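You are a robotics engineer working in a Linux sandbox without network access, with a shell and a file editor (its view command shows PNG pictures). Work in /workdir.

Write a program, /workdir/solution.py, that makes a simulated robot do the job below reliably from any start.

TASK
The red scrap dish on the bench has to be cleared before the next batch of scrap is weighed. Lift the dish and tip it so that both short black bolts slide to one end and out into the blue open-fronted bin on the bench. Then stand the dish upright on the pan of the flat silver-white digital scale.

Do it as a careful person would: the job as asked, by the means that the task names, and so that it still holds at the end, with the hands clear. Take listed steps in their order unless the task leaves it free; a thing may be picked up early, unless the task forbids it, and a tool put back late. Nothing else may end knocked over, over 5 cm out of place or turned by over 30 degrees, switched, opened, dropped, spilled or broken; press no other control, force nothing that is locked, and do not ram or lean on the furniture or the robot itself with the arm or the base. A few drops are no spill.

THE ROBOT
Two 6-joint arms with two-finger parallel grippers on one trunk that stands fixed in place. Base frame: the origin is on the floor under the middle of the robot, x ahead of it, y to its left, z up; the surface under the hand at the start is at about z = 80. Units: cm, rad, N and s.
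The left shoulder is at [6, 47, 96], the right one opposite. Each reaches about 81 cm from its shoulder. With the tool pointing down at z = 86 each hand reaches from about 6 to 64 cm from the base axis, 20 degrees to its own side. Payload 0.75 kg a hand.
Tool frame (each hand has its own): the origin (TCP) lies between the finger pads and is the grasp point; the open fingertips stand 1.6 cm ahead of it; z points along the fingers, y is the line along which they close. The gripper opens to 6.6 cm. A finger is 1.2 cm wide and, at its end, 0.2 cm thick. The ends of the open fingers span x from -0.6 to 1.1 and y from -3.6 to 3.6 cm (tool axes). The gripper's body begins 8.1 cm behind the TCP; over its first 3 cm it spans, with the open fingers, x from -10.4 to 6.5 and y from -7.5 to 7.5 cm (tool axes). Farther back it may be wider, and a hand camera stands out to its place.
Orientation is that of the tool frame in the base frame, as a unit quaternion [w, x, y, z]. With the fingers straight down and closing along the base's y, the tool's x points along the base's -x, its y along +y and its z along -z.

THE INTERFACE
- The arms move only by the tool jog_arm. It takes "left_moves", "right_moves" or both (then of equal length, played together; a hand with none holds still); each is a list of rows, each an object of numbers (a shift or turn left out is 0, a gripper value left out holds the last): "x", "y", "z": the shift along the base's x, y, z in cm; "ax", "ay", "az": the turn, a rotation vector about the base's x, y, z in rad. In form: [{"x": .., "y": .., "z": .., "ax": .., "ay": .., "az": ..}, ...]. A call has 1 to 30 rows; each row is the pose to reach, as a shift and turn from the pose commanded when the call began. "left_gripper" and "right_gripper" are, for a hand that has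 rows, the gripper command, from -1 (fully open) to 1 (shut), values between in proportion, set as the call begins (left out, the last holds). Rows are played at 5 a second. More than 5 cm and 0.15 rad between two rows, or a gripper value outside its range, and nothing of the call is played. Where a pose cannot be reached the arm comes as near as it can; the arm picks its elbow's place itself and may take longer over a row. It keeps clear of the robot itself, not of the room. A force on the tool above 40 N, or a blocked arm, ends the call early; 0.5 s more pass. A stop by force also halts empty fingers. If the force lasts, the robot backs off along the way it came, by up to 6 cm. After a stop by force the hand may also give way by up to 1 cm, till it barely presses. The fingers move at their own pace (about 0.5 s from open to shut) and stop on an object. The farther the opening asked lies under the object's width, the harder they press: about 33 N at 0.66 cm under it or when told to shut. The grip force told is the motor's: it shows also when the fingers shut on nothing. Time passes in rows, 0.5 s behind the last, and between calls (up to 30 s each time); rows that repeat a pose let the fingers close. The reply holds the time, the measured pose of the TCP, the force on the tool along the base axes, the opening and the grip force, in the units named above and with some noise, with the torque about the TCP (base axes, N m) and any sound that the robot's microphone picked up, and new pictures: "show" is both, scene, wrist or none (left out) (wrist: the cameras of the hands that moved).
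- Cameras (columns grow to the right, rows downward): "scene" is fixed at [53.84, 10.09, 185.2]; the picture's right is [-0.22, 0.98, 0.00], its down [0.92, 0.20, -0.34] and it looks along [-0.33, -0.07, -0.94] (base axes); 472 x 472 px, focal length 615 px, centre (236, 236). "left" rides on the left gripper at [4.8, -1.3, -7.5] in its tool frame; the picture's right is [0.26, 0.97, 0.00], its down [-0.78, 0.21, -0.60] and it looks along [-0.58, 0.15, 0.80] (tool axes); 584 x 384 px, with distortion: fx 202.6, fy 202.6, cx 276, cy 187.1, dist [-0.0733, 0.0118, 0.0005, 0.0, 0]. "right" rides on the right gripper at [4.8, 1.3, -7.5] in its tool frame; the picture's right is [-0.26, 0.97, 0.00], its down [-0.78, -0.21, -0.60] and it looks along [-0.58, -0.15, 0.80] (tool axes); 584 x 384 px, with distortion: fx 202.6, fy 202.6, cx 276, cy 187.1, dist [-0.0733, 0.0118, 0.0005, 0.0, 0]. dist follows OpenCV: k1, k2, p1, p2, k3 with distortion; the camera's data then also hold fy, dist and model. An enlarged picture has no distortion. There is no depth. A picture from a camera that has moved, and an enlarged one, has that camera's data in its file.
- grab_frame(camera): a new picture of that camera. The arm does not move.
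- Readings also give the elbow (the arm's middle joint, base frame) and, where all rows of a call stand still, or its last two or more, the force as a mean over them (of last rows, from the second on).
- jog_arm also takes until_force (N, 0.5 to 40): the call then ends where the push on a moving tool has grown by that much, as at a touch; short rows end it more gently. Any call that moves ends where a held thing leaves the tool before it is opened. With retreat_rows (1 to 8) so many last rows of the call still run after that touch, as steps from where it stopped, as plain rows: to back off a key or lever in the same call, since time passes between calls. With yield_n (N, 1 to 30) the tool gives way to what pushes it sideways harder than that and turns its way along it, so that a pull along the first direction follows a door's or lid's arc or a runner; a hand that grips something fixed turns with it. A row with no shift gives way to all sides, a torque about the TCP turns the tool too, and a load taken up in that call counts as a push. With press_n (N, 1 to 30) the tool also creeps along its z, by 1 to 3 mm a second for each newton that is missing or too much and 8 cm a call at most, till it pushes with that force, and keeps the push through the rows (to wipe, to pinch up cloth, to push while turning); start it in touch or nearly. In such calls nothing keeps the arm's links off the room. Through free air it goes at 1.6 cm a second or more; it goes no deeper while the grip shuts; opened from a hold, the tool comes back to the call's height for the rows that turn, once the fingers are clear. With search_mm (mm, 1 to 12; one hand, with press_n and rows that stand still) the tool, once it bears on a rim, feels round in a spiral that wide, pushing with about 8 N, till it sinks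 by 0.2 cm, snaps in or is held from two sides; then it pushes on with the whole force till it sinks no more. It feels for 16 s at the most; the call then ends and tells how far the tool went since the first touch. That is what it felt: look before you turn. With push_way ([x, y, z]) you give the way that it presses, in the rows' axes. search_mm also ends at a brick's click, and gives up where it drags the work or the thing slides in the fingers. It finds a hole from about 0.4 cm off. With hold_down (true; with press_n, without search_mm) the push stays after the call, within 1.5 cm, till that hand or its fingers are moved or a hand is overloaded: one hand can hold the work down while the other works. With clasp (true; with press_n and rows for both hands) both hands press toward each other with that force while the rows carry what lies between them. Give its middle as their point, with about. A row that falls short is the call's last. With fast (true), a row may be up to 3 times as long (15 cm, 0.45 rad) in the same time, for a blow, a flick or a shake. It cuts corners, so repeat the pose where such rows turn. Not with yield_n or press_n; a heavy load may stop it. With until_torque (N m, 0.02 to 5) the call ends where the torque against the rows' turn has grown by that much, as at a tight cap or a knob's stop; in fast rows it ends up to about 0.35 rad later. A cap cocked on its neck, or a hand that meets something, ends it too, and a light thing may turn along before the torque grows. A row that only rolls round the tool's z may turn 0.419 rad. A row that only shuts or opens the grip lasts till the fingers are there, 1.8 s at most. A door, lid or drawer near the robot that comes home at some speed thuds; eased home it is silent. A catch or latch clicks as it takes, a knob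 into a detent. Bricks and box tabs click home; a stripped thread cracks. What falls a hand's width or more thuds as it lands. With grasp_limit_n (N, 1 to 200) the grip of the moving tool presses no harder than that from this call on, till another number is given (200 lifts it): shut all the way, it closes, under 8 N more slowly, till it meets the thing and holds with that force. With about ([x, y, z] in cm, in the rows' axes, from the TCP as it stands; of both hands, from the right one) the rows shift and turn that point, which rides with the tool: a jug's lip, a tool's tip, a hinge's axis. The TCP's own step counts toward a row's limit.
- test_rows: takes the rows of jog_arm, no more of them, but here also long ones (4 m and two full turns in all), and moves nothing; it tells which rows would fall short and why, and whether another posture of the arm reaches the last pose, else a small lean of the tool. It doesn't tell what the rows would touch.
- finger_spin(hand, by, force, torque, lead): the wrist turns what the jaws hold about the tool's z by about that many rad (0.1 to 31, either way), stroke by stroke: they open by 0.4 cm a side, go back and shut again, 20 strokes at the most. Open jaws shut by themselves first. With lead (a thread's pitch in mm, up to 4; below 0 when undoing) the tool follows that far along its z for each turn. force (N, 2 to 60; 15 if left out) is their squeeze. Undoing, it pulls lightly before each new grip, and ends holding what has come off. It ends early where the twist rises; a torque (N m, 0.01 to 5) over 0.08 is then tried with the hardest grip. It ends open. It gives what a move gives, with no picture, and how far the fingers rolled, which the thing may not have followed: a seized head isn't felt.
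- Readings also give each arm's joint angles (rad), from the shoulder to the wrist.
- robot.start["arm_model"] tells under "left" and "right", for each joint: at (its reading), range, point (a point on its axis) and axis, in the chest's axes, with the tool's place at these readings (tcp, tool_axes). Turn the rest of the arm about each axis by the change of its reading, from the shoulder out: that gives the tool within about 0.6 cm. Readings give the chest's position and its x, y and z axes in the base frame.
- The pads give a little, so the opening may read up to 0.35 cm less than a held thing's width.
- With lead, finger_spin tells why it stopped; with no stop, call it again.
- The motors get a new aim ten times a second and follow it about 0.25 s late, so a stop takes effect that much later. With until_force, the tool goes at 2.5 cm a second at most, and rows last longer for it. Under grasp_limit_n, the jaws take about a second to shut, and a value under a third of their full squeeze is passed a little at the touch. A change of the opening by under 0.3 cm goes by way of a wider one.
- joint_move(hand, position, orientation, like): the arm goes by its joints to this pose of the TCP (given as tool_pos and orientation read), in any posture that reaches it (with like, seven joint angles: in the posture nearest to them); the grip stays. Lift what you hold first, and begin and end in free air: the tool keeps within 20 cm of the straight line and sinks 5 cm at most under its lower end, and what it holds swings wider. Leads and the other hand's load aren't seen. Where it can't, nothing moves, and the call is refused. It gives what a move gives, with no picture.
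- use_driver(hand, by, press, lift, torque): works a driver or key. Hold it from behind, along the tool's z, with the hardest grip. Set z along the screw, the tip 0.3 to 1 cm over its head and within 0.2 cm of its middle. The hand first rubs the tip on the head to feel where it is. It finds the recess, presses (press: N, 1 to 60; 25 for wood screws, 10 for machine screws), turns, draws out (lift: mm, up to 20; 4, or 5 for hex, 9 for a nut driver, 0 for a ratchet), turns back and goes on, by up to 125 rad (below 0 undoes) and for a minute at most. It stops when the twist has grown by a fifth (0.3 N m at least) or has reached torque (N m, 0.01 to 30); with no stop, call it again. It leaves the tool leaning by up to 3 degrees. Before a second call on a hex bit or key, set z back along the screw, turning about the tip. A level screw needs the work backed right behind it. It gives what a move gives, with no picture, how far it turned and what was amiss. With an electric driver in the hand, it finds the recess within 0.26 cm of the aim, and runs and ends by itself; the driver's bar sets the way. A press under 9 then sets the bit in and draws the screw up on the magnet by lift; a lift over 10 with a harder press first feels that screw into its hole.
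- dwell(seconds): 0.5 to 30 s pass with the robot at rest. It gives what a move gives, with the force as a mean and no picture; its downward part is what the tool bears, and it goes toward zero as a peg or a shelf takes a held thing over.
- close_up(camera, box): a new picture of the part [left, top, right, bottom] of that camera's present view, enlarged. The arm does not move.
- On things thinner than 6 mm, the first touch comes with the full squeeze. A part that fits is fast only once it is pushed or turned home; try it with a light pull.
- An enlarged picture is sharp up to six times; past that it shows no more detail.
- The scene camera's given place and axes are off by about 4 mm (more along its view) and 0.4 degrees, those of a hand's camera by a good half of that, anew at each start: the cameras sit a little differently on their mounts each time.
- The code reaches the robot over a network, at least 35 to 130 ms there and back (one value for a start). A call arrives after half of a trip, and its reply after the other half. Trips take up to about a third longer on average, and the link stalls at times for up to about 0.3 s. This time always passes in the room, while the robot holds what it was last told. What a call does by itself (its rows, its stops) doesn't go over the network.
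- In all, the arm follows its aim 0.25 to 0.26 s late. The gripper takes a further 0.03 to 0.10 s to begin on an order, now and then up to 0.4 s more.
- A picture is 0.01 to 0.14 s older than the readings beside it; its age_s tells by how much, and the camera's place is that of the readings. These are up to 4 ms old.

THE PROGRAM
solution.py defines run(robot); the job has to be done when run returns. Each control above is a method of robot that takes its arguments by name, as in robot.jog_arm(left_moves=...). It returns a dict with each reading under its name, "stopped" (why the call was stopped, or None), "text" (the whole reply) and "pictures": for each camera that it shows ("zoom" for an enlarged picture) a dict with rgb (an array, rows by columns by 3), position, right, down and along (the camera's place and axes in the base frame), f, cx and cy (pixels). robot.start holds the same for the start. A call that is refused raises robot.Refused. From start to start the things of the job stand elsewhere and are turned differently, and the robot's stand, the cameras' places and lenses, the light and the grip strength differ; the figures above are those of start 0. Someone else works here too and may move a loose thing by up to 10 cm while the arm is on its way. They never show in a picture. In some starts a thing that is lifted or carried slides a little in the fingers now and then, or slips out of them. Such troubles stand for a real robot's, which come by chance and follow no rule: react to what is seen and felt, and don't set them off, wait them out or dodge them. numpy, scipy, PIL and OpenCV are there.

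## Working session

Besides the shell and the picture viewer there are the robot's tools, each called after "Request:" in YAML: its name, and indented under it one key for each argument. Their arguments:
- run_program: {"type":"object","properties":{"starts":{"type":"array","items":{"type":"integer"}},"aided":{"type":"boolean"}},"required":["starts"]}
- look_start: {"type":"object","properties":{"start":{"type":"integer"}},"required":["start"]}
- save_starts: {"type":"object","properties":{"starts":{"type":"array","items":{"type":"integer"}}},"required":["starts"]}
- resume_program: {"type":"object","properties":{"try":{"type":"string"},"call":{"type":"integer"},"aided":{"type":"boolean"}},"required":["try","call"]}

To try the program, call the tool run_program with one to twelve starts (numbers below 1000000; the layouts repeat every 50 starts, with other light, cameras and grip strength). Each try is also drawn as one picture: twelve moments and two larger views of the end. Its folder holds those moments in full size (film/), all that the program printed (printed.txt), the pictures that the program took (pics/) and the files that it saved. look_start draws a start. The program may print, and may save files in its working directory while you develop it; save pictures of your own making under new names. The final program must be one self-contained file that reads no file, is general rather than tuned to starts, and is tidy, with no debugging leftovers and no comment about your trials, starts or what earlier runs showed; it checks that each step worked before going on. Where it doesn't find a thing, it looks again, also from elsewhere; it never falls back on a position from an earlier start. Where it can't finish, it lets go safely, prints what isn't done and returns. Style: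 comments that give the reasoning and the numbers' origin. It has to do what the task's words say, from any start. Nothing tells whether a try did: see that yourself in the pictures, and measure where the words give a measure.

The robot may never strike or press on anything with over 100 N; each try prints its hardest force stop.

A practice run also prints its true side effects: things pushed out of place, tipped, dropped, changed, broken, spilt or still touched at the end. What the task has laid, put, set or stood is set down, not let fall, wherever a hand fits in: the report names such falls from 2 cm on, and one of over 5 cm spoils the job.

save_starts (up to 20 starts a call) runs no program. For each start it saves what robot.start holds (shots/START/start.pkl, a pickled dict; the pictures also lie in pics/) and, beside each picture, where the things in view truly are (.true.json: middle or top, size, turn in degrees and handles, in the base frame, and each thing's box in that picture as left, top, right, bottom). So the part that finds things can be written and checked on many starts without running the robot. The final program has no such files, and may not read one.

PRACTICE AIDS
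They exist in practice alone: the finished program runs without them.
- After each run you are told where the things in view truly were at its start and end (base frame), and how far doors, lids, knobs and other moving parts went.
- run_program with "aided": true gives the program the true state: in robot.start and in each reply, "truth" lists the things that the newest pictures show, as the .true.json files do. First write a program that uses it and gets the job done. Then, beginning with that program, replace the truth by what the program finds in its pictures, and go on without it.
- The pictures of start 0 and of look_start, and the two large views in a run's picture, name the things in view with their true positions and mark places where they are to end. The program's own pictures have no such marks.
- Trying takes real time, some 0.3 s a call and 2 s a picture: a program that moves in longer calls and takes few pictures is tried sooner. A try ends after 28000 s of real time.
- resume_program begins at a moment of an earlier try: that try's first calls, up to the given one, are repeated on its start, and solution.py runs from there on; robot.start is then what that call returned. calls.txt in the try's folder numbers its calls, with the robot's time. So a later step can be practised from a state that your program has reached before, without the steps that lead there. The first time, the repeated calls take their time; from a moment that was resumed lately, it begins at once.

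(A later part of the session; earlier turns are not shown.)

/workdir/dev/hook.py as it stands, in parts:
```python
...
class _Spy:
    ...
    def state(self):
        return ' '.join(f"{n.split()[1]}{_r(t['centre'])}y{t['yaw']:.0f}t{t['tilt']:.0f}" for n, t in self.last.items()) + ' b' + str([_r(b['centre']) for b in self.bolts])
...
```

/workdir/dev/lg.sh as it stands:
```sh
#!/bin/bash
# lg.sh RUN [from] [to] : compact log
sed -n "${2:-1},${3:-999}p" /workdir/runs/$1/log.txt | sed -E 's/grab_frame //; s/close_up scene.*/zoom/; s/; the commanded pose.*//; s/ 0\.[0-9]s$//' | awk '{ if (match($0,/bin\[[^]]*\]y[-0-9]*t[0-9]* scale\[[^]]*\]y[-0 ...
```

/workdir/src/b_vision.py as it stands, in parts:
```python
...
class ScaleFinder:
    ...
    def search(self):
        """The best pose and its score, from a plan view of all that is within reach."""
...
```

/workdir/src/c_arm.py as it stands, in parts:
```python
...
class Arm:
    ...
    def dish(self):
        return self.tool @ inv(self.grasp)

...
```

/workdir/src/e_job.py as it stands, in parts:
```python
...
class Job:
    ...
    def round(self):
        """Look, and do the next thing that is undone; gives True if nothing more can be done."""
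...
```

```bash
cd /workdir && W=200 dev/lg.sh 065_start238 1 150 | grep -v -E "bolts_on_bench|note_strays|_moved False|find_scale|track bin"
```

```text
> round
 1 l 14 t 3.4 [6.15,24.04,106.18] F [1.6,-10.0,6.3] q [0.01,1.6,-0.0] w 6.61 0.1  
 2 r 14 t 6.8 [6.04,-23.87,106.39] F [1.6,11.9,7.5] q [0.02,1.6,-0.01] w 6.6 0.0  
 3 scene dish[35.0,5.0,81.5]y-90t0 bin[29.5,23.8,83.7]y170t0 scale[36.0,-17.0,80.9]y-90t0 b[[35.0,6.5,81.6],[35.0,3.5,81.6]]
 = find_standing dish [35.2,7.9,80.0]y90t0 1.00
 4 zoom
 = bolts_in_dish [[35.1,6.2,81.6],[35.1,9.2,81.6]]
 = find_standing bin [29.7,26.5,80.0]y170t0 0.82
 = search [36.1,-14.1,80.0]y-90t0 0.94 4.2s
 5 scene dish[35.0,5.0,81.5]y-90t0 
> take left
 6 l 13 t 18.6 [30.99,6.63,90.57] F [-12.7,24.8,-3.1] q [-0.23,1.94,-0.49] w 2.35 0.1  
 7 left dish[35.0,5.0,81.5]y-90t0 
 = track dish [35.5,5.5,79.7]y90t1 1.00
 8 l 3 t 20.0 [31.63,4.15,86.87] F [-13.5,29.4,-0.5] q [-0.26,1.96,-0.49] w 2.35 0.1  
 9 left dish[35.0,5.0,81.5]y-90t0 
 = track dish [35.5,5.4,79.7]y90t1 1.00
 10 l 1 t 21.0 [31.62,3.98,85.64] F [-11.9,27.1,0.9] q [-0.26,1.96,-0.48] w 2.35 0.0  
 11 left dish[35.0,5.0,81.5]y-90t0 
 = track dish [35.4,5.4,79.8]y89t1 0.99
!!! the dish is not where the scene camera showed it
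> round
 12 l 6 t 22.9 [31.18,4.39,91.4] F [0.1,1.4,-7.3] q [-0.28,2.17,-0.54] w 2.35 0.0  
 13 l 14 t 26.3 [6.03,23.9,106.33] F [0.6,-9.9,6.0] q [0.01,1.6,-0.01] w 2.35 0.0  
 14 scene dish[35.0,5.0,81.5]y-90t0 
 = find_standing dish [35.2,7.9,80.0]y90t0 1.00
 15 zoom
 = bolts_in_dish [[35.1,6.2,81.6],[35.1,9.2,81.6]]
 = find_standing bin [29.7,26.7,80.0]y170t0 0.70
 = realign left [-0.2,2.5,0.0] total [-0.2,2.5,0.0]
 16 scene dish[35.0,5.0,81.5]y-90t0 
> take left
 17 l 14 t 33.7 [31.21,5.61,90.48] F [-13.1,25.8,-3.1] q [-0.22,1.98,-0.5] w 2.35 0.1  
 18 left dish[35.0,5.0,81.5]y-90t0 
 = track dish [35.2,8.0,79.7]y90t1 1.00
 19 l 3 t 35.1 [31.84,5.46,87.44] F [2.0,-2.5,4.4] q [-0.26,1.91,-0.49] w 2.35 0.1  
 20 left dish[35.0,5.0,81.5]y-90t0 
 = track dish [35.2,8.0,79.7]y90t2 1.00
 21 l 2 t 36.2 [31.39,5.54,85.17] F [4.4,-9.9,3.7] q [-0.25,1.83,-0.44] w 2.35 0.0  
 22 left dish[35.0,5.0,81.5]y-90t0 
 = track dish [35.3,7.9,79.7]y90t1 0.98
 23 scene dish[35.0,5.0,81.5]y-90t0 
 24 l 5 t 38.4 [31.38,5.51,82.67] F [0.2,-0.4,3.6] q [-0.25,1.77,-0.43] w 2.35 0.2  
 25 l 1 t 39.2 [31.32,5.63,82.06] F [-12.4,24.2,3.5] q [-0.25,1.77,-0.43] w 2.35 0.4  
 26 left dish[35.0,5.0,81.5]y-90t0 
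 = track dish [35.3,7.9,79.7]y90t1 0.78
 27 l 5 t 41.6 [31.3,5.61,82.09] F [-1.9,-1.6,6.0] q [-0.25,1.78,-0.43] w 0.22 21.8  
 28 l 5 t 43.2 [30.99,6.07,83.96] F [-0.1,1.5,-8.0] q [-0.26,1.86,-0.45] w 0.22 21.8  
 29 left dish[34.6,5.5,83.4]y-90t2  b[[33.9,5.1,83.0],[34.5,3.9,83.4]]
 = track dish [34.9,8.4,81.5]y88t4 0.99
 = measure_hold [0.1,4.0,2.7] lean 31 roll 4 twist 0
 = take [0.0,3.8,2.6] lean 30 roll 0 twist 0 1.1s
 30 scene dish[34.6,5.5,83.4]y-90t2 
 31 l 22 t 48.9 [35.34,18.76,93.2] F [16.0,-11.1,-1.0] q [0.35,1.7,0.59] w 0.22 21.7  ['heard: thud,thud']
> tip left
 32 left dish[35.3,22.3,91.8]y2t13  b[[38.5,24.7,90.6],[-1.2,-18.4,5.2]]
 = track dish [34.9,25.2,90.1]y-179t13 1.00
 = measure_hold [0.5,3.9,3.1] lean 19 roll 3 twist 0
 33 scene dish[35.3,22.3,91.8]y2t13 
 34 zoom
 = track dish [34.9,25.2,90.1]y-179t13 0.00
 = true_offset [0.0,0.0,0.0] seen in bin [-1.2,1.4,14.1]
 35 l 18 t 53.6 [31.98,18.87,95.42] F [3.8,-3.6,2.6] q [-1.17,0.85,1.96] w 0.22 21.7  
LIP tilt 70 68 true [-0.2,1.5,10.9] read [-0.6,-1.6,11.1] aim [-0.7,-1.5,10.9] axis [-0.17,0.99,0.01] bolts [[-2.1,-1.2,11.8],[22.9,46.9,-74.8]]
 36 left dish[32.6,22.3,95.2]y5t68  b[[31.8,24.6,91.9],[-1.2,-18.4,5.2]]
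 = track dish [35.0,25.2,94.9]y-177t70 1.00
 = measure_hold [0.7,3.9,3.1] lean 19 roll 3 twist -0
 37 scene dish[32.6,22.3,95.2]y5t68 
 38 zoom
 = track dish [34.2,24.8,95.3]y-175t69 1.00
 = true_offset [-0.8,-0.3,0.4] seen in bin [-0.2,1.8,11.6]
 39 l 10 t 56.9 [31.45,19.12,93.81] F [2.9,-2.2,5.2] q [-1.62,1.12,2.5] w 0.22 22.1  
LIP tilt 90 88 true [-1.1,0.8,8.7] read [-1.6,-2.0,9.5] aim [-1.6,-1.9,9.1] axis [-0.16,0.99,0.01] bolts [[-1.6,-0.5,9.8],[22.9,46.9,-74.8]]
 40 scene dish[32.0,22.8,93.7]y28t88  b[[31.2,24.0,89.8],[-1.2,-18.4,5.2]]
 41 l 20 t 61.7 [35.24,19.02,95.71] F [-15.1,10.0,-3.6] q [0.35,1.73,0.61] w 0.22 22.1  
 42 left dish[34.9,22.6,94.1]y2t14  b[[31.1,23.7,95.0],[-1.2,-18.4,5.2]]
 = track dish [34.4,25.4,92.3]y-179t14 1.00
 = measure_hold [0.3,3.9,3.4] lean 16 roll 3 twist -0
 = bolts_in_dish [[30.6,27.1,93.9]]
 43 scene dish[34.9,22.5,94.1]y2t14  b[[31.1,23.7,95.1],[-1.2,-18.4,5.2]]
 44 l 4 t 63.8 [35.19,18.99,100.43] F [-3.0,2.1,-8.3] q [0.22,1.68,0.67] w 0.22 22.3  
> tip left
 45 left dish[35.2,22.5,99.0]y2t4  b[[31.3,23.7,99.1],[-1.2,-18.4,5.2]]
 = track dish [35.1,25.5,97.1]y-180t2 1.00
 = measure_hold [0.3,3.9,3.4] lean 16 roll 3 twist 0
 46 scene dish[35.3,22.5,99.0]y2t4 
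 47 zoom
 = track dish [35.1,25.5,97.1]y-180t2 0.00
 = true_offset [0.0,0.0,0.0] seen in bin [-0.7,1.2,20.2]
 48 l 16 t 68.0 [31.84,18.71,101.75] F [5.6,-10.5,-1.3] q [-1.07,0.99,1.74] w 0.22 21.9  
LIP tilt 69 69 true [-0.3,1.6,17.1] read [-0.6,-1.5,17.3] aim [-0.7,-1.5,17.6] axis [-0.16,0.99,-0.01] bolts [[-1.9,0.2,17.6],[22.9,46.9,-74.8]]
 49 left dish[32.7,22.1,101.3]y3t69  b[[31.3,23.3,97.7],[-1.2,-18.4,5.2]]
 = track dish [35.0,25.0,101.0]y179t70 1.00
 = measure_hold [0.5,3.8,3.4] lean 17 roll 3 twist -0
 50 scene dish[32.7,22.1,101.4]y3t69 
 51 zoom
 = track dish [34.2,24.6,100.9]y-178t70 1.00
 = true_offset [-0.8,-0.3,-0.2] seen in bin [-0.3,1.9,17.2]
 52 l 10 t 71.1 [31.14,19.24,100.77] F [2.4,-1.9,5.9] q [-1.53,1.16,2.26] w 0.22 22.2  
LIP tilt 90 88 true [-1.2,0.8,15.5] read [-1.5,-2.0,16.2] aim [-1.6,-2.0,15.8] axis [-0.17,0.99,0.01] bolts [[-2.3,-0.6,16.5],[22.9,46.9,-74.8]]
 53 scene dish[32.0,22.8,100.5]y40t88  b[[31.9,24.0,96.5],[-1.2,-18.4,5.2]]
 54 zoom
 = track dish [33.4,25.3,100.0]y-131t88 1.00
 = true_offset [-1.1,-0.2,-1.1] seen in bin [-0.8,1.2,15.1]
 55 l 16 t 75.3 [28.7,19.13,99.72] F [-2.0,-0.2,5.0] q [-1.88,1.8,2.77] w 0.22 21.6  ['heard: thud']
LIP tilt 125 123 true [-1.9,0.6,15.2] read [-1.6,-2.0,16.3] aim [-1.8,-1.9,15.8] axis [-0.16,0.99,-0.01] bolts [[-0.7,0.5,1.4],[22.9,46.9,-74.8]]
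 57 l 24 t 82.4 [35.18,18.98,103.15] F [-13.9,10.6,-8.0] q [0.22,1.72,0.68] w 0.22 22.1  
 58 left dish[35.3,22.5,101.7]y1t5  b[[30.1,23.2,81.4],[-1.2,-18.4,5.2]]
 = track dish [35.2,25.4,99.8]y-180t0 1.00
 = measure_hold [0.3,3.9,3.4] lean 16 roll 3 twist -0
 = bolts_in_dish []
> stand left
 59 scene dish[35.3,22.5,101.7]y1t5 
 60 l 17 t 87.4 [29.43,3.93,87.5] F [2.0,-3.6,4.8] q [-0.06,1.63,-0.46] w 0.22 22.0  
 61 left dish[32.9,3.4,85.6]y-89t4 
 = track dish [33.0,6.2,83.6]y90t3 1.00
```

View /workdir/runs/065_start201/film.png

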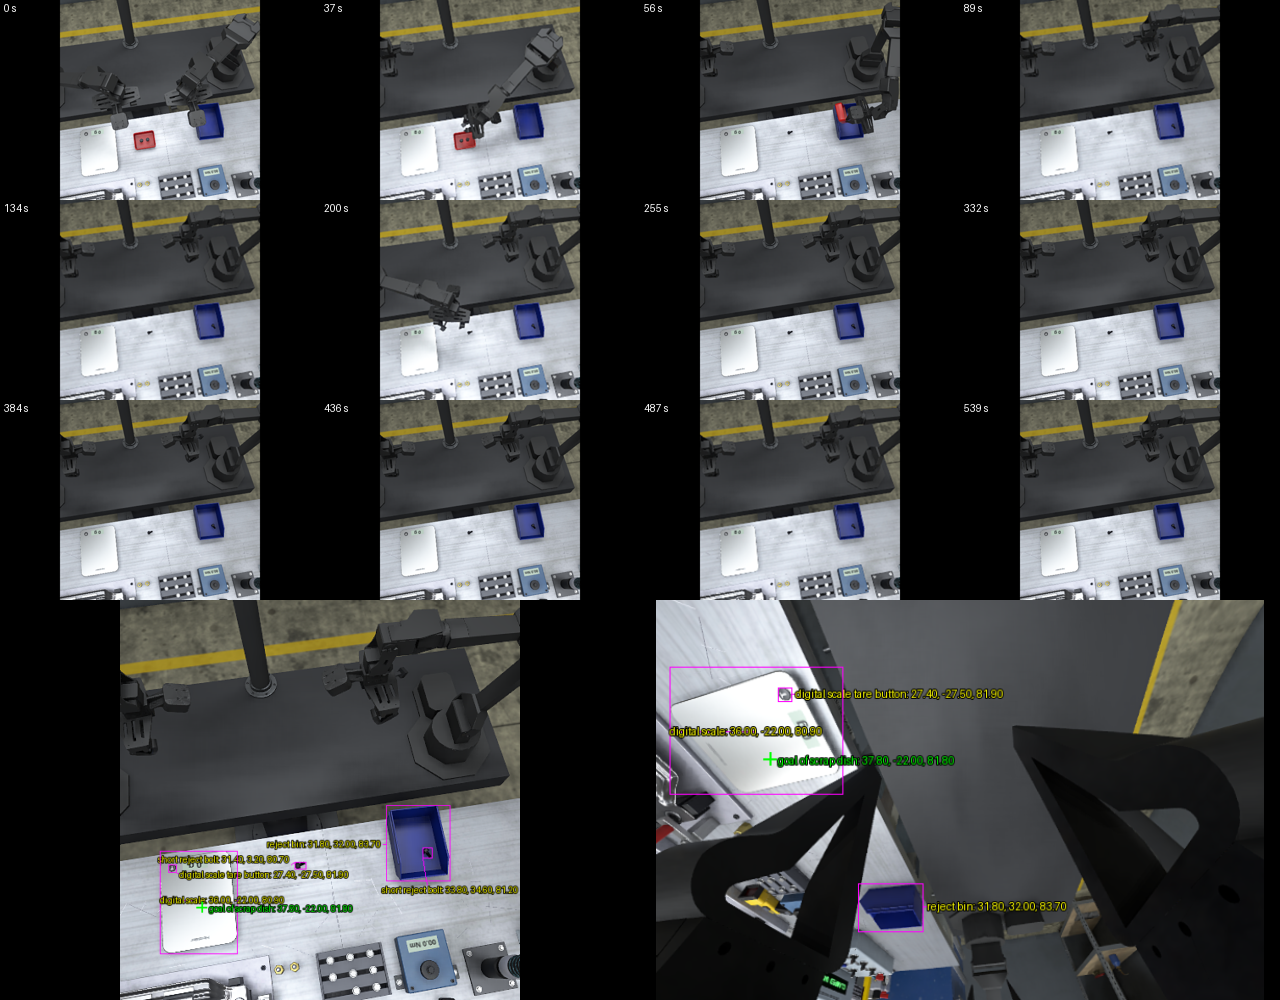

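```bash
cd /workdir && cat dev/slides.py dev/events.py; ls runs | wc -l; ls runs/*/log.txt | wc -l; ls runs/201* 2>/dev/null; ls runs/065_start201 runs/065_start201/film | head -50
```

```text
import glob,re,ast,numpy as np
n=0
for f in sorted(glob.glob('runs/*/log.txt')):
    L=open(f).read().split('\n'); prev=None; state=None; pstate=None; n+=1
    for i,l in enumerate(L):
        if l.startswith('> take'): prev=None; who=l
        if 'grab_frame' in l: state=l
        m=re.search(r'= measure_hold (\[.*?\]) lean (-?\d+)',l)
        if m:
            g=(np.array(ast.literal_eval(m.group(1))),int(m.group(2)))
            if prev is not None and (abs(g[1]-prev[1])>6 or np.linalg.norm(g[0]-prev[0])>0.6):
                print(f[5:-8],who,prev,'->',g)
                for s in (pstate,state): print('      ',re.sub(r'bin\[.*?scale\S*','',s).strip()[:150])
            prev=g; pstate=state
print(n)
import re,glob,numpy as np
n=0
for d in sorted(glob.glob('runs/0[012]*_start*')):
    try: L=open(d+'/log.txt').read().split('\n')
    except Exception: continue
    last={}; ctxs=[]; ok=False
    for i,l in enumerate(L):
        if l.startswith('>'): ctxs.append(l[2:].replace('left','l').replace('right','r'))
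        for name in ('bin','scale'):
            m=re.search(name+r'(\[[^\]]*\])y(-?\d+)t',l)
            if m and 'grab_frame' in l:
                ok=True; p=np.array(eval(m.group(1)))
                if name in last and np.linalg.norm(p-last[name])>1: print(d[5:],name,last[name][:2],p[:2],[c for c in ctxs if c!='round'][-4:],l.split()[0])
                last[name]=p
    n+=ok
print(n)
249
163
runs/065_start201:
calls.txt
film
film.png
jogs.pkl
log.txt
off.pkl
pics
printed.txt
solution.py

runs/065_start201/film:
00_0s.png
01_37s.png
02_56s.png
03_89s.png
04_134s.png
05_200s.png
06_255s.png
07_332s.png
08_384s.png
09_436s.png
10_487s.png
11_539s.png
```

```bash
cd /workdir && python3 dev/slides.py 2>&1 | tail -80; cat runs/0[3-6]*/printed.txt | grep -v skew | sed -E 's/row [0-9]+/row N/' | cut -c1-110 | sort | uniq -c | sort -rn | head -30
```

```text
       126 grab_frame left dish[36.5, 16.0, 90.5]y89t2  -22.0, 80.9]y-90t0 b[[34.0, 16.1, 90.1]]
049_start56 > take left (array([-1.7,  3.8,  2.6]), 31) -> (array([-2.3,  3.8,  2.7]), 27)
       157 grab_frame left dish[34.9, 17.5, 93.9]y-107t64  -22.0, 80.9]y-90t0 b[[34.1, 19.3, 90.4]]
       166 grab_frame left dish[35.3, 16.1, 94.8]y-111t9  -22.0, 80.9]y-90t0 b[[39.5, 22.6, 81.4]]
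049_start56 > take left (array([1.7, 3.7, 2.3]), -32) -> (array([1.6, 3.7, 3. ]), -37)
       221 grab_frame left dish[39.2, -5.5, 82.6]y59t3  -22.0, 80.9]y-90t0 b[[39.5, 22.6, 81.4]]
       224 grab_frame left dish[36.0, 15.4, 90.9]y-101t1  -22.0, 80.9]y-90t0 b[[39.5, 22.6, 81.4]]
049_start56 > take right (array([-1.6,  4. ,  2.6]), 30) -> (array([-1.7,  4. ,  3.2]), 34)
       283 grab_frame right dish[32.4, -1.1, 83.0]y27t2  -22.0, 80.9]y-90t0 b[[39.5, 22.6, 81.4]]
       286 grab_frame right dish[36.0, -21.6, 85.7]y-2t7  -22.0, 80.9]y-90t0 b[[39.5, 22.6, 81.4]]
050_start124 > take left (array([0.1, 3.8, 2.5]), -33) -> (array([-0.4,  3.6,  4.4]), -16)
       56 grab_frame left dish[34.9, -4.8, 82.6]y154t3  -27.0, 80.9]y-90t0 b[[36.4, -5.4, 82.7], [33.7, -4.0, 82.8]]
       60 grab_frame left dish[40.7, 13.9, 90.6]y29t18  -27.0, 80.9]y-90t0 b[[41.7, 13.7, 90.0], [43.7, 15.1, 89.3]]
050_start124 > take right (array([-1.5,  3.6,  2.6]), 32) -> (array([-1.8,  3.6,  3.1]), 41)
       103 grab_frame right dish[33.9, -6.8, 83.3]y90t4  -27.0, 80.9]y-90t0 b[[36.7, -6.1, 82.6], [36.5, -3.5, 82.6]]
       106 grab_frame right dish[34.2, -6.2, 84.3]y155t11  -27.0, 80.9]y-90t0 b[[34.8, -3.4, 83.8], [32.1, -3.3, 83.3]]
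050_start74 > take left (array([1.7, 3.4, 2.2]), -31) -> (array([1.8, 3.4, 2.8]), -34)
       53 grab_frame left dish[34.7, -6.1, 82.9]y-23t3  -27.0, 80.9]y-90t0 b[[33.4, -5.5, 83.1], [36.1, -6.7, 83.0]]
       57 grab_frame left dish[41.6, 15.5, 91.9]y-140t2  -27.0, 80.9]y-90t0 b[[42.7, 16.5, 92.0], [40.4, 14.6, 92.0]]
050_start74 > take left (array([2.2, 3.4, 3.2]), -33) -> (array([2.4, 3.5, 4.2]), -43)
       70 grab_frame left dish[41.4, 15.2, 94.4]y-140t4  -27.0, 80.9]y-90t0 b[[31.8, 12.2, 81.2], [37.2, 11.6, 81.2]]
       74 grab_frame left dish[33.0, -5.4, 84.5]y-60t10  -27.0, 80.9]y-90t0 b[[31.8, 12.2, 81.2], [37.2, 11.6, 81.2]]
051_start34 > take right (array([-2. , -4.1,  2. ]), -7) -> (array([-2.4, -4.1,  3. ]), 15)
       75 grab_frame right dish[34.2, 1.0, 83.2]y-121t3  -17.0, 80.9]y-90t0 b[[37.9, 15.0, 81.2], [39.1, 20.4, 81.7]]
       78 grab_frame right dish[37.7, -16.6, 85.4]y-122t23  -17.0, 80.9]y-90t0 b[[37.9, 15.0, 81.2], [39.1, 20.4, 81.7]]
051_start85 > take right (array([-1.5,  3.8,  2.7]), 33) -> (array([-1.6,  3.9,  3.4]), 37)
       113 grab_frame right dish[32.5, -7.1, 83.2]y-60t4  -27.0, 80.9]y-90t0 b[[34.1, 10.0, 81.2], [31.6, 20.6, 81.4]]
       116 grab_frame right dish[37.6, -27.0, 87.5]y-59t3  -27.0, 80.9]y-90t0 b[[34.1, 10.0, 81.2], [31.6, 20.6, 81.4]]
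051_start89 > take left (array([-0.4,  3.8,  3.7]), -29) -> (array([-0.2,  3.6,  4.6]), -30)
       54 grab_frame left dish[31.1, -5.0, 81.6]y-30t0  -27.0, 80.9]y-90t0 b[[32.4, -4.8, 81.2], [34.0, -4.7, 81.3]]
       58 grab_frame left dish[43.9, 14.8, 90.6]y-141t5  -27.0, 80.9]y-90t0 b[[47.5, 14.2, 90.0], [43.4, 12.7, 90.2]]
051_start89 > take left (array([0.5, 3.7, 2.8]), -32) -> (array([0.5, 3.7, 3.6]), -31)
       117 grab_frame left dish[43.2, 15.3, 93.9]y-131t2  -27.0, 80.9]y-90t0 b[[39.7, 6.4, 81.2], [43.9, 8.8, 81.2]]
       120 grab_frame left dish[31.0, -6.3, 85.0]y-90t2  -27.0, 80.9]y-90t0 b[[39.7, 6.4, 81.2], [43.9, 8.8, 81.2]]
055_start8124 > take left (array([1.6, 3.8, 2.4]), -31) -> (array([1.8, 3.9, 3.6]), -48)
       54 grab_frame left dish[34.7, -5.0, 82.6]y-24t2  -27.0, 80.9]y-90t0 b[[33.3, -4.3, 82.8], [36.1, -5.5, 82.7]]
       58 grab_frame left dish[41.4, 14.9, 90.8]y-139t17  -27.0, 80.9]y-90t0 b[[40.2, 10.8, 89.5], [47.4, -2.3, 81.2]]
061_start562 > take left (array([1.6, 3.8, 2.2]), -30) -> (array([1.2, 3.8, 1.5]), -31)
       22 grab_frame left dish[43.6, 37.9, 93.3]y-108t2  -17.0, 80.9]y-90t0 b[[44.0, 39.3, 93.4], [43.1, 36.5, 93.4]]
       26 grab_frame left dish[42.9, 35.8, 95.3]y-104t69  -17.0, 80.9]y-90t0 b[[43.7, 34.1, 91.6], [41.7, 35.1, 91.9]]
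061_start562 > take left (array([1.3, 3.8, 1.5]), -30) -> (array([1.7, 3.8, 2.1]), -30)
       35 grab_frame left dish[43.1, 37.9, 94.4]y-108t1  -17.0, 80.9]y-90t0 b[[43.6, 35.2, 81.2], [40.0, 30.9, 81.2]]
       38 grab_frame left dish[34.8, 4.1, 84.9]y-88t7  -17.0, 80.9]y-90t0 b[[43.6, 35.2, 81.2], [40.0, 30.9, 81.2]]
061_start566 > take right (array([-2.5,  3.2,  2.2]), 39) -> (array([-1.9,  3.7,  2.7]), 33)
       74 grab_frame right dish[34.7, -0.9, 83.2]y-90t3  -22.0, 80.9]y-90t0 b[[39.6, 31.4, 81.7], [45.3, 30.3, 81.4]]
       77 grab_frame right dish[37.6, -22.9, 87.7]y-82t9  -22.0, 80.9]y-90t0 b[[39.6, 31.4, 81.7], [45.3, 30.3, 81.4]]
061_start592 > take left (array([ 1.8, -3.7,  2.5]), -31) -> (array([ 2.4, -3.6,  2.6]), -31)
       83 grab_frame left dish[30.4, 29.7, 96.6]y80t71  -17.0, 80.9]y-90t0 b[[33.3, 29.9, 93.2], [32.0, 30.0, 93.2]]
       92 grab_frame left dish[27.8, 28.4, 94.4]y75t5  -17.0, 80.9]y-90t0 b[[32.6, 35.7, 81.2], [32.4, 27.2, 81.7]]
061_start592 > take right (array([-1.3,  3.6,  2.6]), 30) -> (array([-1.4,  3.6,  3.6]), 33)
       136 grab_frame right dish[34.8, 3.5, 82.6]y-81t3  -17.0, 80.9]y-90t0 b[[32.6, 35.7, 81.2], [32.4, 27.2, 81.7]]
       139 grab_frame right dish[37.2, -17.8, 85.7]y-89t6  -17.0, 80.9]y-90t0 b[[32.6, 35.7, 81.2], [32.4, 27.2, 81.7]]
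063_start550 > take left (array([-1.6,  3.8,  2.8]), 32) -> (array([-1.8,  3.7,  3.5]), 37)
       17 grab_frame left dish[34.8, 5.1, 84.5]y-90t1  -17.0, 80.9]y-90t0 b[[34.8, 6.6, 84.7], [34.8, 3.6, 84.6]]
       20 grab_frame left dish[31.9, 21.7, 92.2]y-105t5  -17.0, 80.9]y-90t0 b[[32.3, 23.2, 92.3], [31.6, 20.3, 92.4]]
063_start550 > take left (array([-1.8,  3.7,  3.9]), 39) -> (array([-2. ,  3.6,  4.6]), 45)
       23 grab_frame left dish[31.9, 21.7, 95.4]y-104t7  -17.0, 80.9]y-90t0 b[[32.3, 23.2, 95.4], [31.5, 20.3, 95.6]]
       27 grab_frame left dish[34.7, 6.8, 85.5]y63t4  -17.0, 80.9]y-90t0 b[[34.0, 5.5, 85.5], [35.4, 8.1, 85.7]]
064_start550 > take right (array([-1.5,  3.6,  2.5]), 30) -> (array([-1.6,  3.6,  3.1]), 32)
       86 grab_frame right dish[30.0, 5.4, 82.8]y-87t3  -17.0, 80.9]y-90t0 b[[36.7, 23.0, 81.4], [36.7, 26.7, 81.2]]
       89 grab_frame right dish[35.9, -17.0, 87.2]y-82t8  -17.0, 80.9]y-90t0 b[[36.7, 23.0, 81.4], [36.7, 26.7, 81.2]]
065_start201 > take left (array([1.5, 3.8, 2.5]), -30) -> (array([1.6, 3.8, 3.2]), -34)
       23 grab_frame left dish[34.4, 0.6, 82.9]y-90t2  -22.0, 80.9]y-90t0 b[[34.4, 2.1, 83.1], [34.4, -0.9, 83.0]]
       26 grab_frame left dish[30.2, 25.7, 91.2]y94t2  -22.0, 80.9]y-90t0 b[[32.5, 25.1, 90.8], [31.4, 3.2, 80.7]]
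065_start207 > take right (array([-2.4,  3.2,  2.4]), 39) -> (array([-1.8,  3.7,  2.7]), 33)
       86 grab_frame right dish[34.8, 3.5, 82.7]y-87t3  -17.0, 80.9]y-90t0 b[[32.9, 33.9, 81.2], [32.2, 36.2, 81.2]]
       89 grab_frame right dish[37.6, -17.2, 86.7]y-84t11  -17.0, 80.9]y-90t0 b[[32.9, 33.9, 81.2], [32.2, 36.2, 81.2]]
065_start213 > take right (array([-1.7,  3.9,  2.4]), 31) -> (array([-1.8,  3.9,  3.3]), 35)
       87 grab_frame right dish[34.7, 1.7, 82.9]y-90t2  -22.0, 80.9]y-90t0 b[[27.8, 35.6, 81.4], [29.3, 27.4, 81.2]]
       90 grab_frame right dish[37.4, -22.1, 87.4]y-93t4  -22.0, 80.9]y-90t0 b[[27.8, 35.6, 81.4], [29.3, 27.4, 81.2]]
065_start224 > take left (array([1.6, 3.7, 2.4]), -31) -> (array([1.9, 3.8, 3.6]), -43)
       69 grab_frame left dish[34.5, -7.0, 82.5]y-23t3  -27.0, 80.9]y-90t0 b[[33.1, -6.5, 82.7], [35.9, -7.7, 82.6]]
       73 grab_frame left dish[41.7, 15.6, 90.7]y-139t13  -27.0, 80.9]y-90t0 b[[39.1, 16.4, 90.0], [37.7, 15.5, 89.4]]
065_start238 > take left (array([0.1, 4. , 2.7]), 31) -> (array([0.5, 3.9, 3.1]), 19)
       29 grab_frame left dish[34.6, 5.5, 83.4]y-90t2  -17.0, 80.9]y-90t0 b[[33.9, 5.1, 83.0], [34.5, 3.9, 83.4]]
       32 grab_frame left dish[35.3, 22.3, 91.8]y2t13  -17.0, 80.9]y-90t0 b[[38.5, 24.7, 90.6], [-1.2, -18.4, 5.2]]
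065_start238 > take left (array([ 1.7, -3.8,  3.4]), -32) -> (array([ 2.8, -3.8,  3.8]), -25)
       164 grab_frame left dish[32.9, 22.2, 94.5]y5t67  -17.0, 80.9]y-90t0 b[[30.1, 23.2, 81.4], [-1.3, -18.4, 5.2]]
       173 grab_frame left dish[33.7, 22.3, 93.8]y3t6  -17.0, 80.9]y-90t0 b[[30.1, 23.2, 81.4], [-1.3, -18.4, 5.2]]
163
    113 Done: both bolts are in the bin and the dish stands on the scale.
     21 Setback: the left hand did not get where it was sent.
     19 Setback: the dish has been moved.
     18 Setback: the dish could not be found.
     15 Setback: the dish has slid too far to be tipped.
     15 Setback: neither arm can go on with the dish from where it stands.
     14 Setback: the dish is not where the scene camera showed it.
     10 Setback: the dish is not where it was.
      7 Setback: the dish is not in the fingers.
      7 Setback: the bin cannot be reached with this hold.
      5 left None 0.0
      5 Setback: the scale could not be found.
      5 Setback: the left arm stopped: stopped in row N (left hand): the held thing left the tool; the commanded pose 
      5 Setback: no place for the dish is within reach.
      4 [35.53905878 19.53345845 80.        ]
      4 Not done: only 1 of the 2 bolts were seen in the bin.
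      3 [[30.8, 5.1, 94.8], [29.6, 8.1, 95.6], [28.6, 10.8, 95.6], [28.0, 12.9, 95.6], [27.8, 14.4, 95.6], [28.2, 15.1
      3 Traceback (most recent call last):
      3 Setback: the right arm stopped: stopped in row N (right hand): the held thing left the tool; the commanded pos
      3 Setback: the hand could not be lined up with the dish.
      3   File "<frozen runpy>", line 88, in _run_code
      3   File "<frozen runpy>", line 203, in _run_module_as_main
      2 right None 0.0
      2 Setback: the fingers missed the spilled bolt.
      2 Not done: only 0 of the 2 bolts were seen in the bin; the dish does not stand on the scale.
      2 AttributeError: 'NoneType' object has no attribute 'way_there'
      2     print([T[:3,3].round(1).tolist() for T in plan.way_there[::3]])
      2                                               ^^^^^^^^^^^^^^
```

```bash
cd /workdir && cat > dev/flick.py <<'E'
import glob,re,ast,numpy as np
rows=[];n=0
for f in sorted(glob.glob('runs/*/log.txt')):
    L=open(f).read().split('\n'); prev=None; state=None; pstate=None
    if not any('dish[' in l for l in L): continue
    n+=1
    for i,l in enumerate(L):
        if l.startswith('> take'): prev=None
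        if 'grab_frame' in l and 'dish[' in l: state=l
        m=re.search(r'= measure_hold (\[.*?\]) lean (-?\d+)',l)
        if m and state:
            g=(np.array(ast.literal_eval(m.group(1))),int(m.group(2)))
            d=re.search(r'dish(\[.*?\])y(-?\d+)t(\d+)',state); c=np.array(eval(d.group(1))); yaw=np.radians(int(d.group(2))); t=int(d.group(3))
            b=np.array(eval(state[state.rindex(' b[')+2:])).reshape(-1,3)
            R=np.array([[np.cos(yaw),np.sin(yaw)],[-np.sin(yaw),np.cos(yaw)]])
            loc=np.c_[(b-c)[:,:2]@R.T,(b-c)[:,2]]
            ins=loc[np.linalg.norm(loc,axis=1)<6.5]
            cur=(g,ins,t,b)
            if prev is not None and len(prev[1]) and prev[2]<25 and t<30:
                slid=abs(g[1]-prev[0][1])>3 or np.linalg.norm(g[0]-prev[0][0])>0.45
                lost=len(prev[1])-len(ins)
                mv=max([min(np.linalg.norm(p-q) for q in prev[1]) for p in ins],default=9)
                rows.append((f[5:-8],slid,lost,mv,prev[0],g,prev[1].round(1).tolist(),b.round(0).tolist()))
            prev=cur
print(n,'runs',len(rows),'carries; slid',sum(r[1] for r in rows),'lost',sum(r[2]>0 for r in rows))
for r in rows:
    if r[1] or r[2] or r[3]>1.5: print(r[0],'S' if r[1] else '-','lost',r[2],'mv%.1f'%r[3],r[4][0],r[4][1],'d',(r[5][0]-r[4][0]).round(1),r[5][1]-r[4][1],r[6],r[7] if r[2] else '')
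E
python3 dev/flick.py | cut -c1-200
```

```text
163 runs 249 carries; slid 58 lost 17
013_start53 S lost 0 mv0.4 [-1.3  4.   2.8] -32 d [ 0.  -0.1  0.2] 8 [[-1.5, 0.1, 0.2], [1.5, -0.0, 0.1]] 
013_start53 - lost 0 mv5.2 [-1.3  4.   3. ] -20 d [-0.1  0.  -0.1] -1 [[0.9, 0.6, -0.3], [3.4, 0.5, 0.3]] 
013_start56 S lost 0 mv3.2 [1.5 3.7 2.5] -21 d [0.  0.1 0.2] -5 [[-1.5, 0.0, 0.2], [1.5, -0.0, 0.1]] 
014_start62 S lost 0 mv2.4 [2.2 3.1 2.3] -38 d [-0.1  0.5  1.1] 1 [[-1.7, -0.4, -0.2], [1.3, 1.0, -0.4]] 
014_start62 S lost 0 mv2.8 [2.1 3.6 3.4] -37 d [ 0.2 -0.1  0.4] -7 [[-4.0, -0.9, -0.5], [2.3, 2.9, -0.5]] 
014_start62 S lost 0 mv0.5 [2.2 3.1 2.1] -39 d [-0.3  0.7  0.6] 8 [[-2.2, 2.8, -0.4], [2.3, 2.9, -0.5]] 
014_start69 S lost 0 mv0.3 [-2.7  3.2  2.1] 39 d [0.4 0.4 0.5] -5 [[-1.5, 0.0, 0.1], [1.5, -0.0, 0.2]] 
015_start53 - lost 0 mv3.4 [0.4 4.  3. ] -26 d [-0.1  0.  -0.1] 0 [[3.3, 2.7, 0.0], [3.9, -1.9, 0.7]] 
016_start103 S lost 0 mv1.4 [0.1 3.8 2.5] -32 d [0.2 0.1 0.5] -1 [[2.3, 2.3, -0.6], [1.5, 0.3, 0.0]] 
016_start108 S lost 0 mv0.2 [2.1 3.3 2.5] -35 d [-0.4  0.3  0. ] 3 [[-1.5, 0.0, 0.2], [1.5, -0.0, 0.1]] 
016_start111 - lost 0 mv2.0 [ 0.1 -3.8  2.8] -28 d [ 0.  -0.1  0.3] 2 [[-1.4, -0.0, 0.1], [1.5, 0.0, 0.0]] 
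017_start114 S lost 0 mv0.1 [ 1.8 -3.7  2.6] -33 d [0.1 0.1 0.5] -6 [[-1.4, 0.0, 0.2], [1.5, -0.0, 0.1]] 
017_start114 - lost 0 mv3.6 [ 1.7 -3.7  2.6] -33 d [0.  0.1 0.1] 0 [[3.2, 1.1, -0.6], [2.9, -2.6, -0.4]] 
017_start115 S lost 0 mv0.2 [1.4 4.  2.5] -32 d [0.1 0.1 0.6] -2 [[-1.5, 0.2, 0.2], [1.5, 0.1, 0.0]] 
017_start115 - lost 0 mv2.3 [1.3 4.1 2.6] -31 d [ 0.   0.  -0.1] 0 [[0.2, 1.6, -0.4], [2.9, 0.1, -0.5]] 
017_start119 S lost 0 mv0.1 [ 1.4 -3.9  2.5] -30 d [0.4 0.1 0.9] -4 [[-1.4, -0.1, 0.2], [1.5, -0.1, 0.1]] 
017_start119 - lost 0 mv4.5 [-0.1  3.9  2.6] 31 d [-0.1 -0.1 -0.1] 1 [[-2.2, -0.5, -0.4], [1.7, 2.0, -0.3]] 
018_start103 S lost 1 mv2.8 [-1.4  3.8  2.7] -32 d [-0.3 -0.1  0.5] 14 [[-1.4, 0.2, 0.2], [1.6, -0.0, 0.1]] [[15.0, 11.0, 53.0], [32.0, 2.0, 84.0]]
018_start103 S lost 0 mv7.7 [1.5 3.8 2.5] -30 d [0.4 0.1 1.2] -5 [[-3.4, -0.6, -0.3]] 
018_start103 S lost 0 mv0.3 [1.9 3.9 3.7] -35 d [ 0.1 -0.1  0.2] -6 [[3.8, 2.2, -0.3]] 
018_start103 S lost 0 mv0.2 [1.6 3.8 2.4] -31 d [0.1 0.  0.1] -4 [[3.9, 1.9, -0.5]] 
018_start112 S lost 0 mv0.2 [1.7 3.8 2.4] -31 d [0.  0.  0.4] -4 [[-1.5, 0.0, 0.1], [1.5, -0.0, 0.1]] 
018_start114 - lost 0 mv1.9 [ 1.7 -3.7  2.8] -30 d [0.1 0.  0.1] -1 [[-3.5, -1.3, -0.3], [1.7, -1.7, -0.3]] 
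018_start119 - lost 0 mv2.9 [-1.8  3.9  2.5] 33 d [0.  0.1 0.3] 2 [[-1.5, -0.1, 0.0], [1.5, -0.1, 0.2]] 
018_start119 - lost 0 mv1.6 [-0.3 -3.9  2.6] -29 d [0.  0.1 0. ] 1 [[-3.4, 2.3, -0.3], [-1.4, -0.8, -0.3]] 
019_start103 S lost 0 mv0.1 [1.5 3.8 2.2] -19 d [0.2 0.1 0.2] -5 [[-1.5, 0.0, 0.1], [1.5, 0.1, 0.1]] 
019_start119 S lost 0 mv0.2 [-1.7  4.   2.3] 30 d [0.  0.  0.3] 4 [[-1.5, 0.0, 0.1], [1.5, -0.0, 0.1]] 
019_start62 S lost 0 mv0.1 [2.8 3.2 1.7] -37 d [-0.8  0.6  0.7] 4 [[-1.5, 0.0, 0.1], [1.5, -0.0, 0.1]] 
020_start166 - lost 0 mv2.7 [1.4 3.7 2.7] -30 d [ 0.  -0.1  0.3] 1 [[-1.5, 0.0, 0.2], [1.5, -0.0, 0.1]] 
026_start24 - lost 0 mv2.2 [1.8 3.7 2.1] -30 d [0.  0.1 0.3] -3 [[-1.5, -0.2, 0.1], [1.5, -0.1, 0.0]] 
026_start74 S lost 0 mv0.2 [-1.5  3.8  2.6] 32 d [-0.2  0.   0.6] 3 [[-1.5, 0.1, 0.1], [1.5, -0.0, 0.2]] 
026_start74 S lost 0 mv0.1 [1.6 3.4 2.2] -30 d [0.1 0.  0.6] -3 [[-1.5, 0.2, 0.1], [1.5, 0.3, 0.0]] 
031_start172 S lost 0 mv0.1 [-1.6  4.   2.3] 31 d [0.  0.1 0.5] 3 [[-1.5, 0.0, 0.1], [1.5, -0.0, 0.2]] 
031_start74 S lost 0 mv0.2 [-1.5  3.8  2.6] 31 d [-0.1  0.   0.5] 3 [[-1.5, 0.0, 0.1], [1.4, -0.0, 0.2]] 
031_start74 S lost 0 mv3.5 [1.3 3.5 2.4] -29 d [ 0.1 -0.1  0.3] 4 [[-1.4, 0.6, -0.4], [1.6, 0.8, -0.3]] 
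034_start274 - lost 0 mv3.0 [-1.7  3.9  2.6] 32 d [-0.1  0.1  0.4] -1 [[-1.4, 0.0, 0.1], [1.6, -0.0, 0.2]] 
034_start274 S lost 0 mv0.4 [1.4 4.  2.6] -32 d [-0.2 -0.1  0.5] 4 [[-3.0, -0.9, -0.1], [-2.5, -2.1, -0.4]] 
035_start300 S lost 0 mv1.6 [0.  3.7 2.7] 31 d [-0.  -0.1  0.4] -4 [[5.1, 2.9, 1.6], [3.4, 1.8, 0.1]] 
035_start303 - lost 0 mv2.1 [0.  3.8 2.6] -42 d [0.1 0.  0.1] -1 [[2.9, -1.1, -0.4], [-1.6, -1.6, -0.3]] 
035_start303 - lost 0 mv1.7 [-1.7 -4.1  2.7] 30 d [-0.1  0.   0. ] 2 [[3.3, -1.7, -0.1], [-4.0, 0.3, -0.3]] 
035_start303 - lost 0 mv2.2 [1.6 3.8 2.6] -30 d [ 0.1  0.1 -0.1] -1 [[3.9, -1.3, -0.5], [4.0, 1.4, -0.6]] 
035_start303 - lost 0 mv1.9 [1.5 3.9 2.3] -21 d [ 0.   0.  -0.1] 0 [[3.4, -2.8, -0.5], [3.8, 1.7, -0.6]] 
035_start305 S lost 0 mv4.5 [ 2.  -3.8  3.4] -29 d [0.2 0.1 0.6] -5 [[-3.0, 1.4, -0.2], [-0.5, 0.5, -0.2]] 
035_start305 - lost 0 mv1.8 [ 2.1 -3.7  4. ] -34 d [0.1 0.  0. ] 0 [[3.8, -0.9, -0.8], [-2.3, -2.4, -0.5]] 
035_start305 S lost 0 mv2.7 [ 2.  -3.8  2.5] -31 d [0.1 0.  0.1] -7 [[2.4, 1.1, -0.4], [-0.7, 0.1, -0.3]] 
035_start321 S lost 0 mv0.0 [ 0.3 -3.6  2.6] -29 d [0.  0.2 0.6] 3 [[-1.5, -0.0, 0.2], [1.5, 0.0, 0.1]] 
036_start207 S lost 0 mv2.3 [1.8 3.7 2.7] -34 d [0.1 0.  0.6] -1 [[-1.5, 0.0, 0.2], [1.5, -0.0, 0.0]] 
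036_start353 S lost 0 mv0.1 [1.5 3.7 2.5] -20 d [0.1 0.  0.3] -5 [[-1.5, 0.0, 0.2], [1.5, -0.0, 0.1]] 
047_start34 - lost 0 mv4.3 [-0.4  3.7  2.9] 33 d [ 0.1  0.  -0.1] -1 [[0.6, -0.6, -0.4], [3.8, 2.3, 0.0]] 
047_start34 - lost 0 mv1.9 [-1.7  3.7  2.1] 33 d [-0.1 -0.1  0.1] 0 [[-0.2, 1.2, -0.3], [3.8, 2.6, 0.0]] 
047_start84 - lost 0 mv3.9 [-1.6  3.7  2.7] 22 d [ 0.   0.1 -0.1] -1 [[-0.1, -2.0, -0.1], [1.6, -1.7, -0.3]] 
048_start0 - lost 2 mv9.0 [-0.1  3.6  2.7] 32 d [ 0.1  0.1 -0.2] -2 [[-1.5, 0.1, 0.2], [1.5, -0.0, 0.1]] [[34.0, -6.0, 81.0], [46.0, 15.0, 81.0]]
048_start1 - lost 2 mv9.0 [1.5 3.6 2.5] -30 d [ 0.   0.1 -0.1] 0 [[-1.4, 0.0, 0.1], [1.6, -0.0, 0.1]] [[29.0, -6.0, 81.0], [38.0, 0.0, 81.0]]
048_start1 - lost 1 mv9.0 [-1.6  3.9  2.4] 31 d [0.1 0.  0. ] 0 [[-1.1, 5.4, -2.6]] [[31.0, 36.0, 81.0], [40.0, -1.0, 81.0]]
048_start2 - lost 2 mv9.0 [ 0.1 -3.4  2.6] -28 d [0.1 0.  0. ] 0 [[-1.5, 0.0, 0.2], [1.5, -0.0, 0.1]] [[39.0, -3.0, 81.0], [35.0, -6.0, 81.0]]
048_start3 S lost 2 mv9.0 [-0.2  4.1  2.6] -31 d [0.1 0.1 0.7] 19 [[-1.5, 0.0, 0.2], [1.5, -0.0, 0.1]] [[31.0, 2.0, 81.0], [38.0, 1.0, 81.0]]
048_start3 S lost 0 mv4.0 [ 1.8 -3.5  2.7] -29 d [0.3 0.1 0.6] -9 [[-1.8, 2.0, -0.5], [2.0, 2.6, -0.7]] 
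049_start0 - lost 2 mv9.0 [0.1 3.6 2.5] 32 d [ 0.1  0.1 -0.2] -2 [[-1.5, 0.1, 0.2], [1.5, -0.0, 0.1]] [[36.0, 3.0, 81.0], [51.0, 20.0, 81.0]]
049_start1 - lost 2 mv9.0 [1.6 3.6 2.5] -31 d [-0.1  0.  -0.1] 0 [[-1.5, 0.0, 0.2], [1.5, -0.0, 0.1]] [[34.0, -4.0, 81.0], [28.0, 7.0, 81.0]]
049_start1 - lost 1 mv0.3 [2.3 3.6 2.5] -33 d [-0.2  0.   0. ] 1 [[4.4, -0.1, -3.1], [-3.7, -0.6, -0.9]] [[35.0, -5.0, 81.0], [31.0, 23.0, 92.0]]
049_start55 S lost 2 mv9.0 [ 2.  -3.9  2.8] -31 d [1.1 0.2 0.8] -9 [[-1.5, 1.7, -0.3], [3.5, 2.2, -0.3]] [[44.0, 5.0, 81.0], [44.0, 2.0, 81.0]]
049_start55 S lost 0 mv4.0 [ 2.  -3.9  2.7] -32 d [0.8 0.2 0.8] -13 [[-0.4, -0.4, -0.3], [1.5, 2.4, -0.6]] 
049_start55 S lost 0 mv0.4 [-1.6  3.7  2.8] 32 d [-0.3 -0.1  0.1] 4 [[2.1, -1.8, -0.3], [3.9, -0.1, -0.3]] 
049_start56 - lost 2 mv9.0 [1.5 3.7 2.5] -21 d [0.1 0.1 0.1] -1 [[-1.5, 0.0, 0.2], [1.5, -0.0, 0.1]] [[42.0, -7.0, 81.0], [12.0, -16.0, 1.0]]
049_start56 S lost 0 mv0.3 [1.4 3.7 2.9] -23 d [0.1 0.  1. ] -6 [[-0.1, 2.6, -0.6]] 
049_start56 - lost 0 mv7.9 [-1.8  3.8  2.5] 31 d [-0.1  0.   0.1] 1 [[-1.1, 3.4, 3.0]] 
049_start57 S lost 2 mv9.0 [2.  3.4 2.7] -32 d [0.4 0.3 0.3] 3 [[-0.5, 1.6, -0.2], [2.4, 1.0, -0.4]] [[37.0, 1.0, 81.0], [38.0, 5.0, 81.0]]
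049_start57 - lost 0 mv3.2 [-1.6 -3.8  2.3] 31 d [-0.1  0.1  0.1] 0 [[0.1, -2.2, -0.4], [0.3, 1.0, -0.3]] 
049_start58 S lost 2 mv9.0 [2.  3.3 2.2] -36 d [-0.1  0.4  0.2] 6 [[-1.5, 0.0, 0.1], [1.5, -0.0, 0.0]] [[28.0, -20.0, 1.0], [33.0, -1.0, 81.0]]
050_start124 S lost 0 mv0.1 [-1.6 -4.   2.8] 33 d [0.  0.1 0.5] 1 [[-1.6, -0.1, 0.1], [1.5, -0.2, 0.2]] 
050_start124 S lost 0 mv2.3 [0.1 3.8 2.5] -33 d [-0.5 -0.2  1.9] 17 [[-1.6, -0.1, 0.1], [1.4, -0.2, 0.2]] 
050_start124 - lost 0 mv2.4 [-0.4  3.6  4.4] -16 d [-0.2  0.2  0.1] 3 [[0.6, -0.7, -0.6], [3.1, -0.4, -1.4]] 
050_start124 S lost 0 mv0.9 [-1.5  3.6  2.6] 32 d [-0.3  0.   0.5] 9 [[0.7, -2.8, -0.7], [3.3, -2.6, -0.7]] 
050_start124 S lost 0 mv1.5 [1.5 3.9 2.2] -31 d [ 0.  -0.1  0.2] -5 [[-3.6, -0.6, -0.5], [-0.8, -1.2, -0.3]] 
050_start134 S lost 0 mv6.2 [-1.8  3.8  2.5] 22 d [-0.1 -0.2  0.2] 6 [[0.9, -1.8, -0.2], [3.4, -0.7, -0.5]] 
050_start134 - lost 1 mv0.8 [-1.5  3.8  2.4] 32 d [-0.2 -0.1  0.3] 3 [[-2.8, 1.9, -0.3], [3.4, -0.0, -0.5]] [[38.0, 15.0, 91.0], [42.0, 0.0, 81.0]]
050_start74 S lost 0 mv0.2 [1.7 3.4 2.2] -31 d [0.1 0.  0.6] -3 [[-1.4, 0.0, 0.2], [1.5, -0.0, 0.1]] 
051_start88 S lost 0 mv3.1 [ 0.  -3.9  2.7] -29 d [0.1 0.1 0.4] 4 [[-1.5, 0.0, 0.2], [1.5, -0.0, 0.1]] 
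051_start89 - lost 0 mv3.1 [-1.6  3.8  2.8] 29 d [0.  0.1 0.1] -1 [[-1.1, 0.2, -0.4], [2.5, 1.0, 0.1]] 
051_start89 S lost 0 mv3.9 [-0.4  3.8  3.7] -29 d [ 0.2 -0.2  0.9] -1 [[1.0, 0.8, -0.4], [2.4, 1.7, -0.3]] 
051_start89 - lost 0 mv3.2 [0.4 3.7 2.5] -31 d [-0.1  0.   0. ] 0 [[-2.4, 2.7, -0.4], [0.3, 0.2, -0.4]] 
055_start8124 S lost 1 mv3.4 [1.6 3.8 2.4] -31 d [0.2 0.1 1.2] -17 [[-1.6, 0.1, 0.2], [1.5, 0.1, 0.1]] [[40.0, 11.0, 90.0], [47.0, -2.0, 81.0]]
055_start8124 S lost 0 mv0.2 [1.8 3.9 3.6] -48 d [0.1 0.  0. ] -5 [[3.6, 2.3, -1.3]] 
055_start8124 S lost 0 mv0.2 [1.7 3.7 2.6] -32 d [-0.2  0.1  0.2] -5 [[3.8, 2.2, -0.4]] 
055_start8124 S lost 0 mv0.1 [1.5 3.7 2.4] -31 d [-0.2  0.1  0.4] -3 [[-0.1, 0.3, 0.2]] 
061_start566 - lost 0 mv3.0 [1.6 3.8 2.5] -30 d [ 0.  -0.1  0.4] -1 [[-1.5, 0.0, 0.2], [1.5, -0.1, 0.1]] 
063_start550 S lost 0 mv0.1 [-1.6  3.8  2.8] 32 d [-0.2 -0.1  0.7] 5 [[-1.5, 0.0, 0.2], [1.5, -0.0, 0.1]] 
063_start550 S lost 0 mv0.1 [-1.8  3.7  3.9] 39 d [-0.2 -0.1  0.7] 6 [[-1.6, 0.0, 0.0], [1.5, -0.0, 0.2]] 
063_start550 - lost 0 mv3.5 [-1.7  3.9  2.4] 30 d [-0.1 -0.1  0.2] 0 [[-1.4, -0.1, 0.1], [1.5, -0.0, 0.2]] 
065_start201 S lost 1 mv2.4 [1.5 3.8 2.5] -30 d [0.1 0.  0.7] -4 [[-1.5, 0.0, 0.2], [1.5, -0.0, 0.1]] [[32.0, 25.0, 91.0], [31.0, 3.0, 81.0]]
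065_start207 - lost 0 mv2.6 [2.1 3.4 2.5] -34 d [-0.2  0.2  0.2] 2 [[-1.5, -0.1, 0.2], [1.5, -0.1, 0.1]] 
065_start213 S lost 0 mv2.2 [1.5 3.8 2.5] -31 d [ 0.1 -0.1  0.2] -4 [[-1.5, 0.1, 0.2], [1.5, 0.1, 0.1]] 
065_start224 S lost 0 mv3.2 [1.6 3.7 2.4] -31 d [0.3 0.1 1.2] -12 [[-1.5, -0.1, 0.2], [1.6, -0.1, 0.1]] 
065_start238 S lost 1 mv3.2 [0.1 4.  2.7] 31 d [ 0.4 -0.1  0.4] -12 [[0.4, -0.7, -0.4], [1.6, -0.1, 0.0]] [[38.0, 25.0, 91.0], [-1.0, -18.0, 5.0]]
065_start246 S lost 0 mv0.2 [1.6 3.9 2.5] -30 d [0.  0.  0.1] -4 [[-0.4, 2.3, -0.4], [1.4, 2.3, 0.0]] 
```

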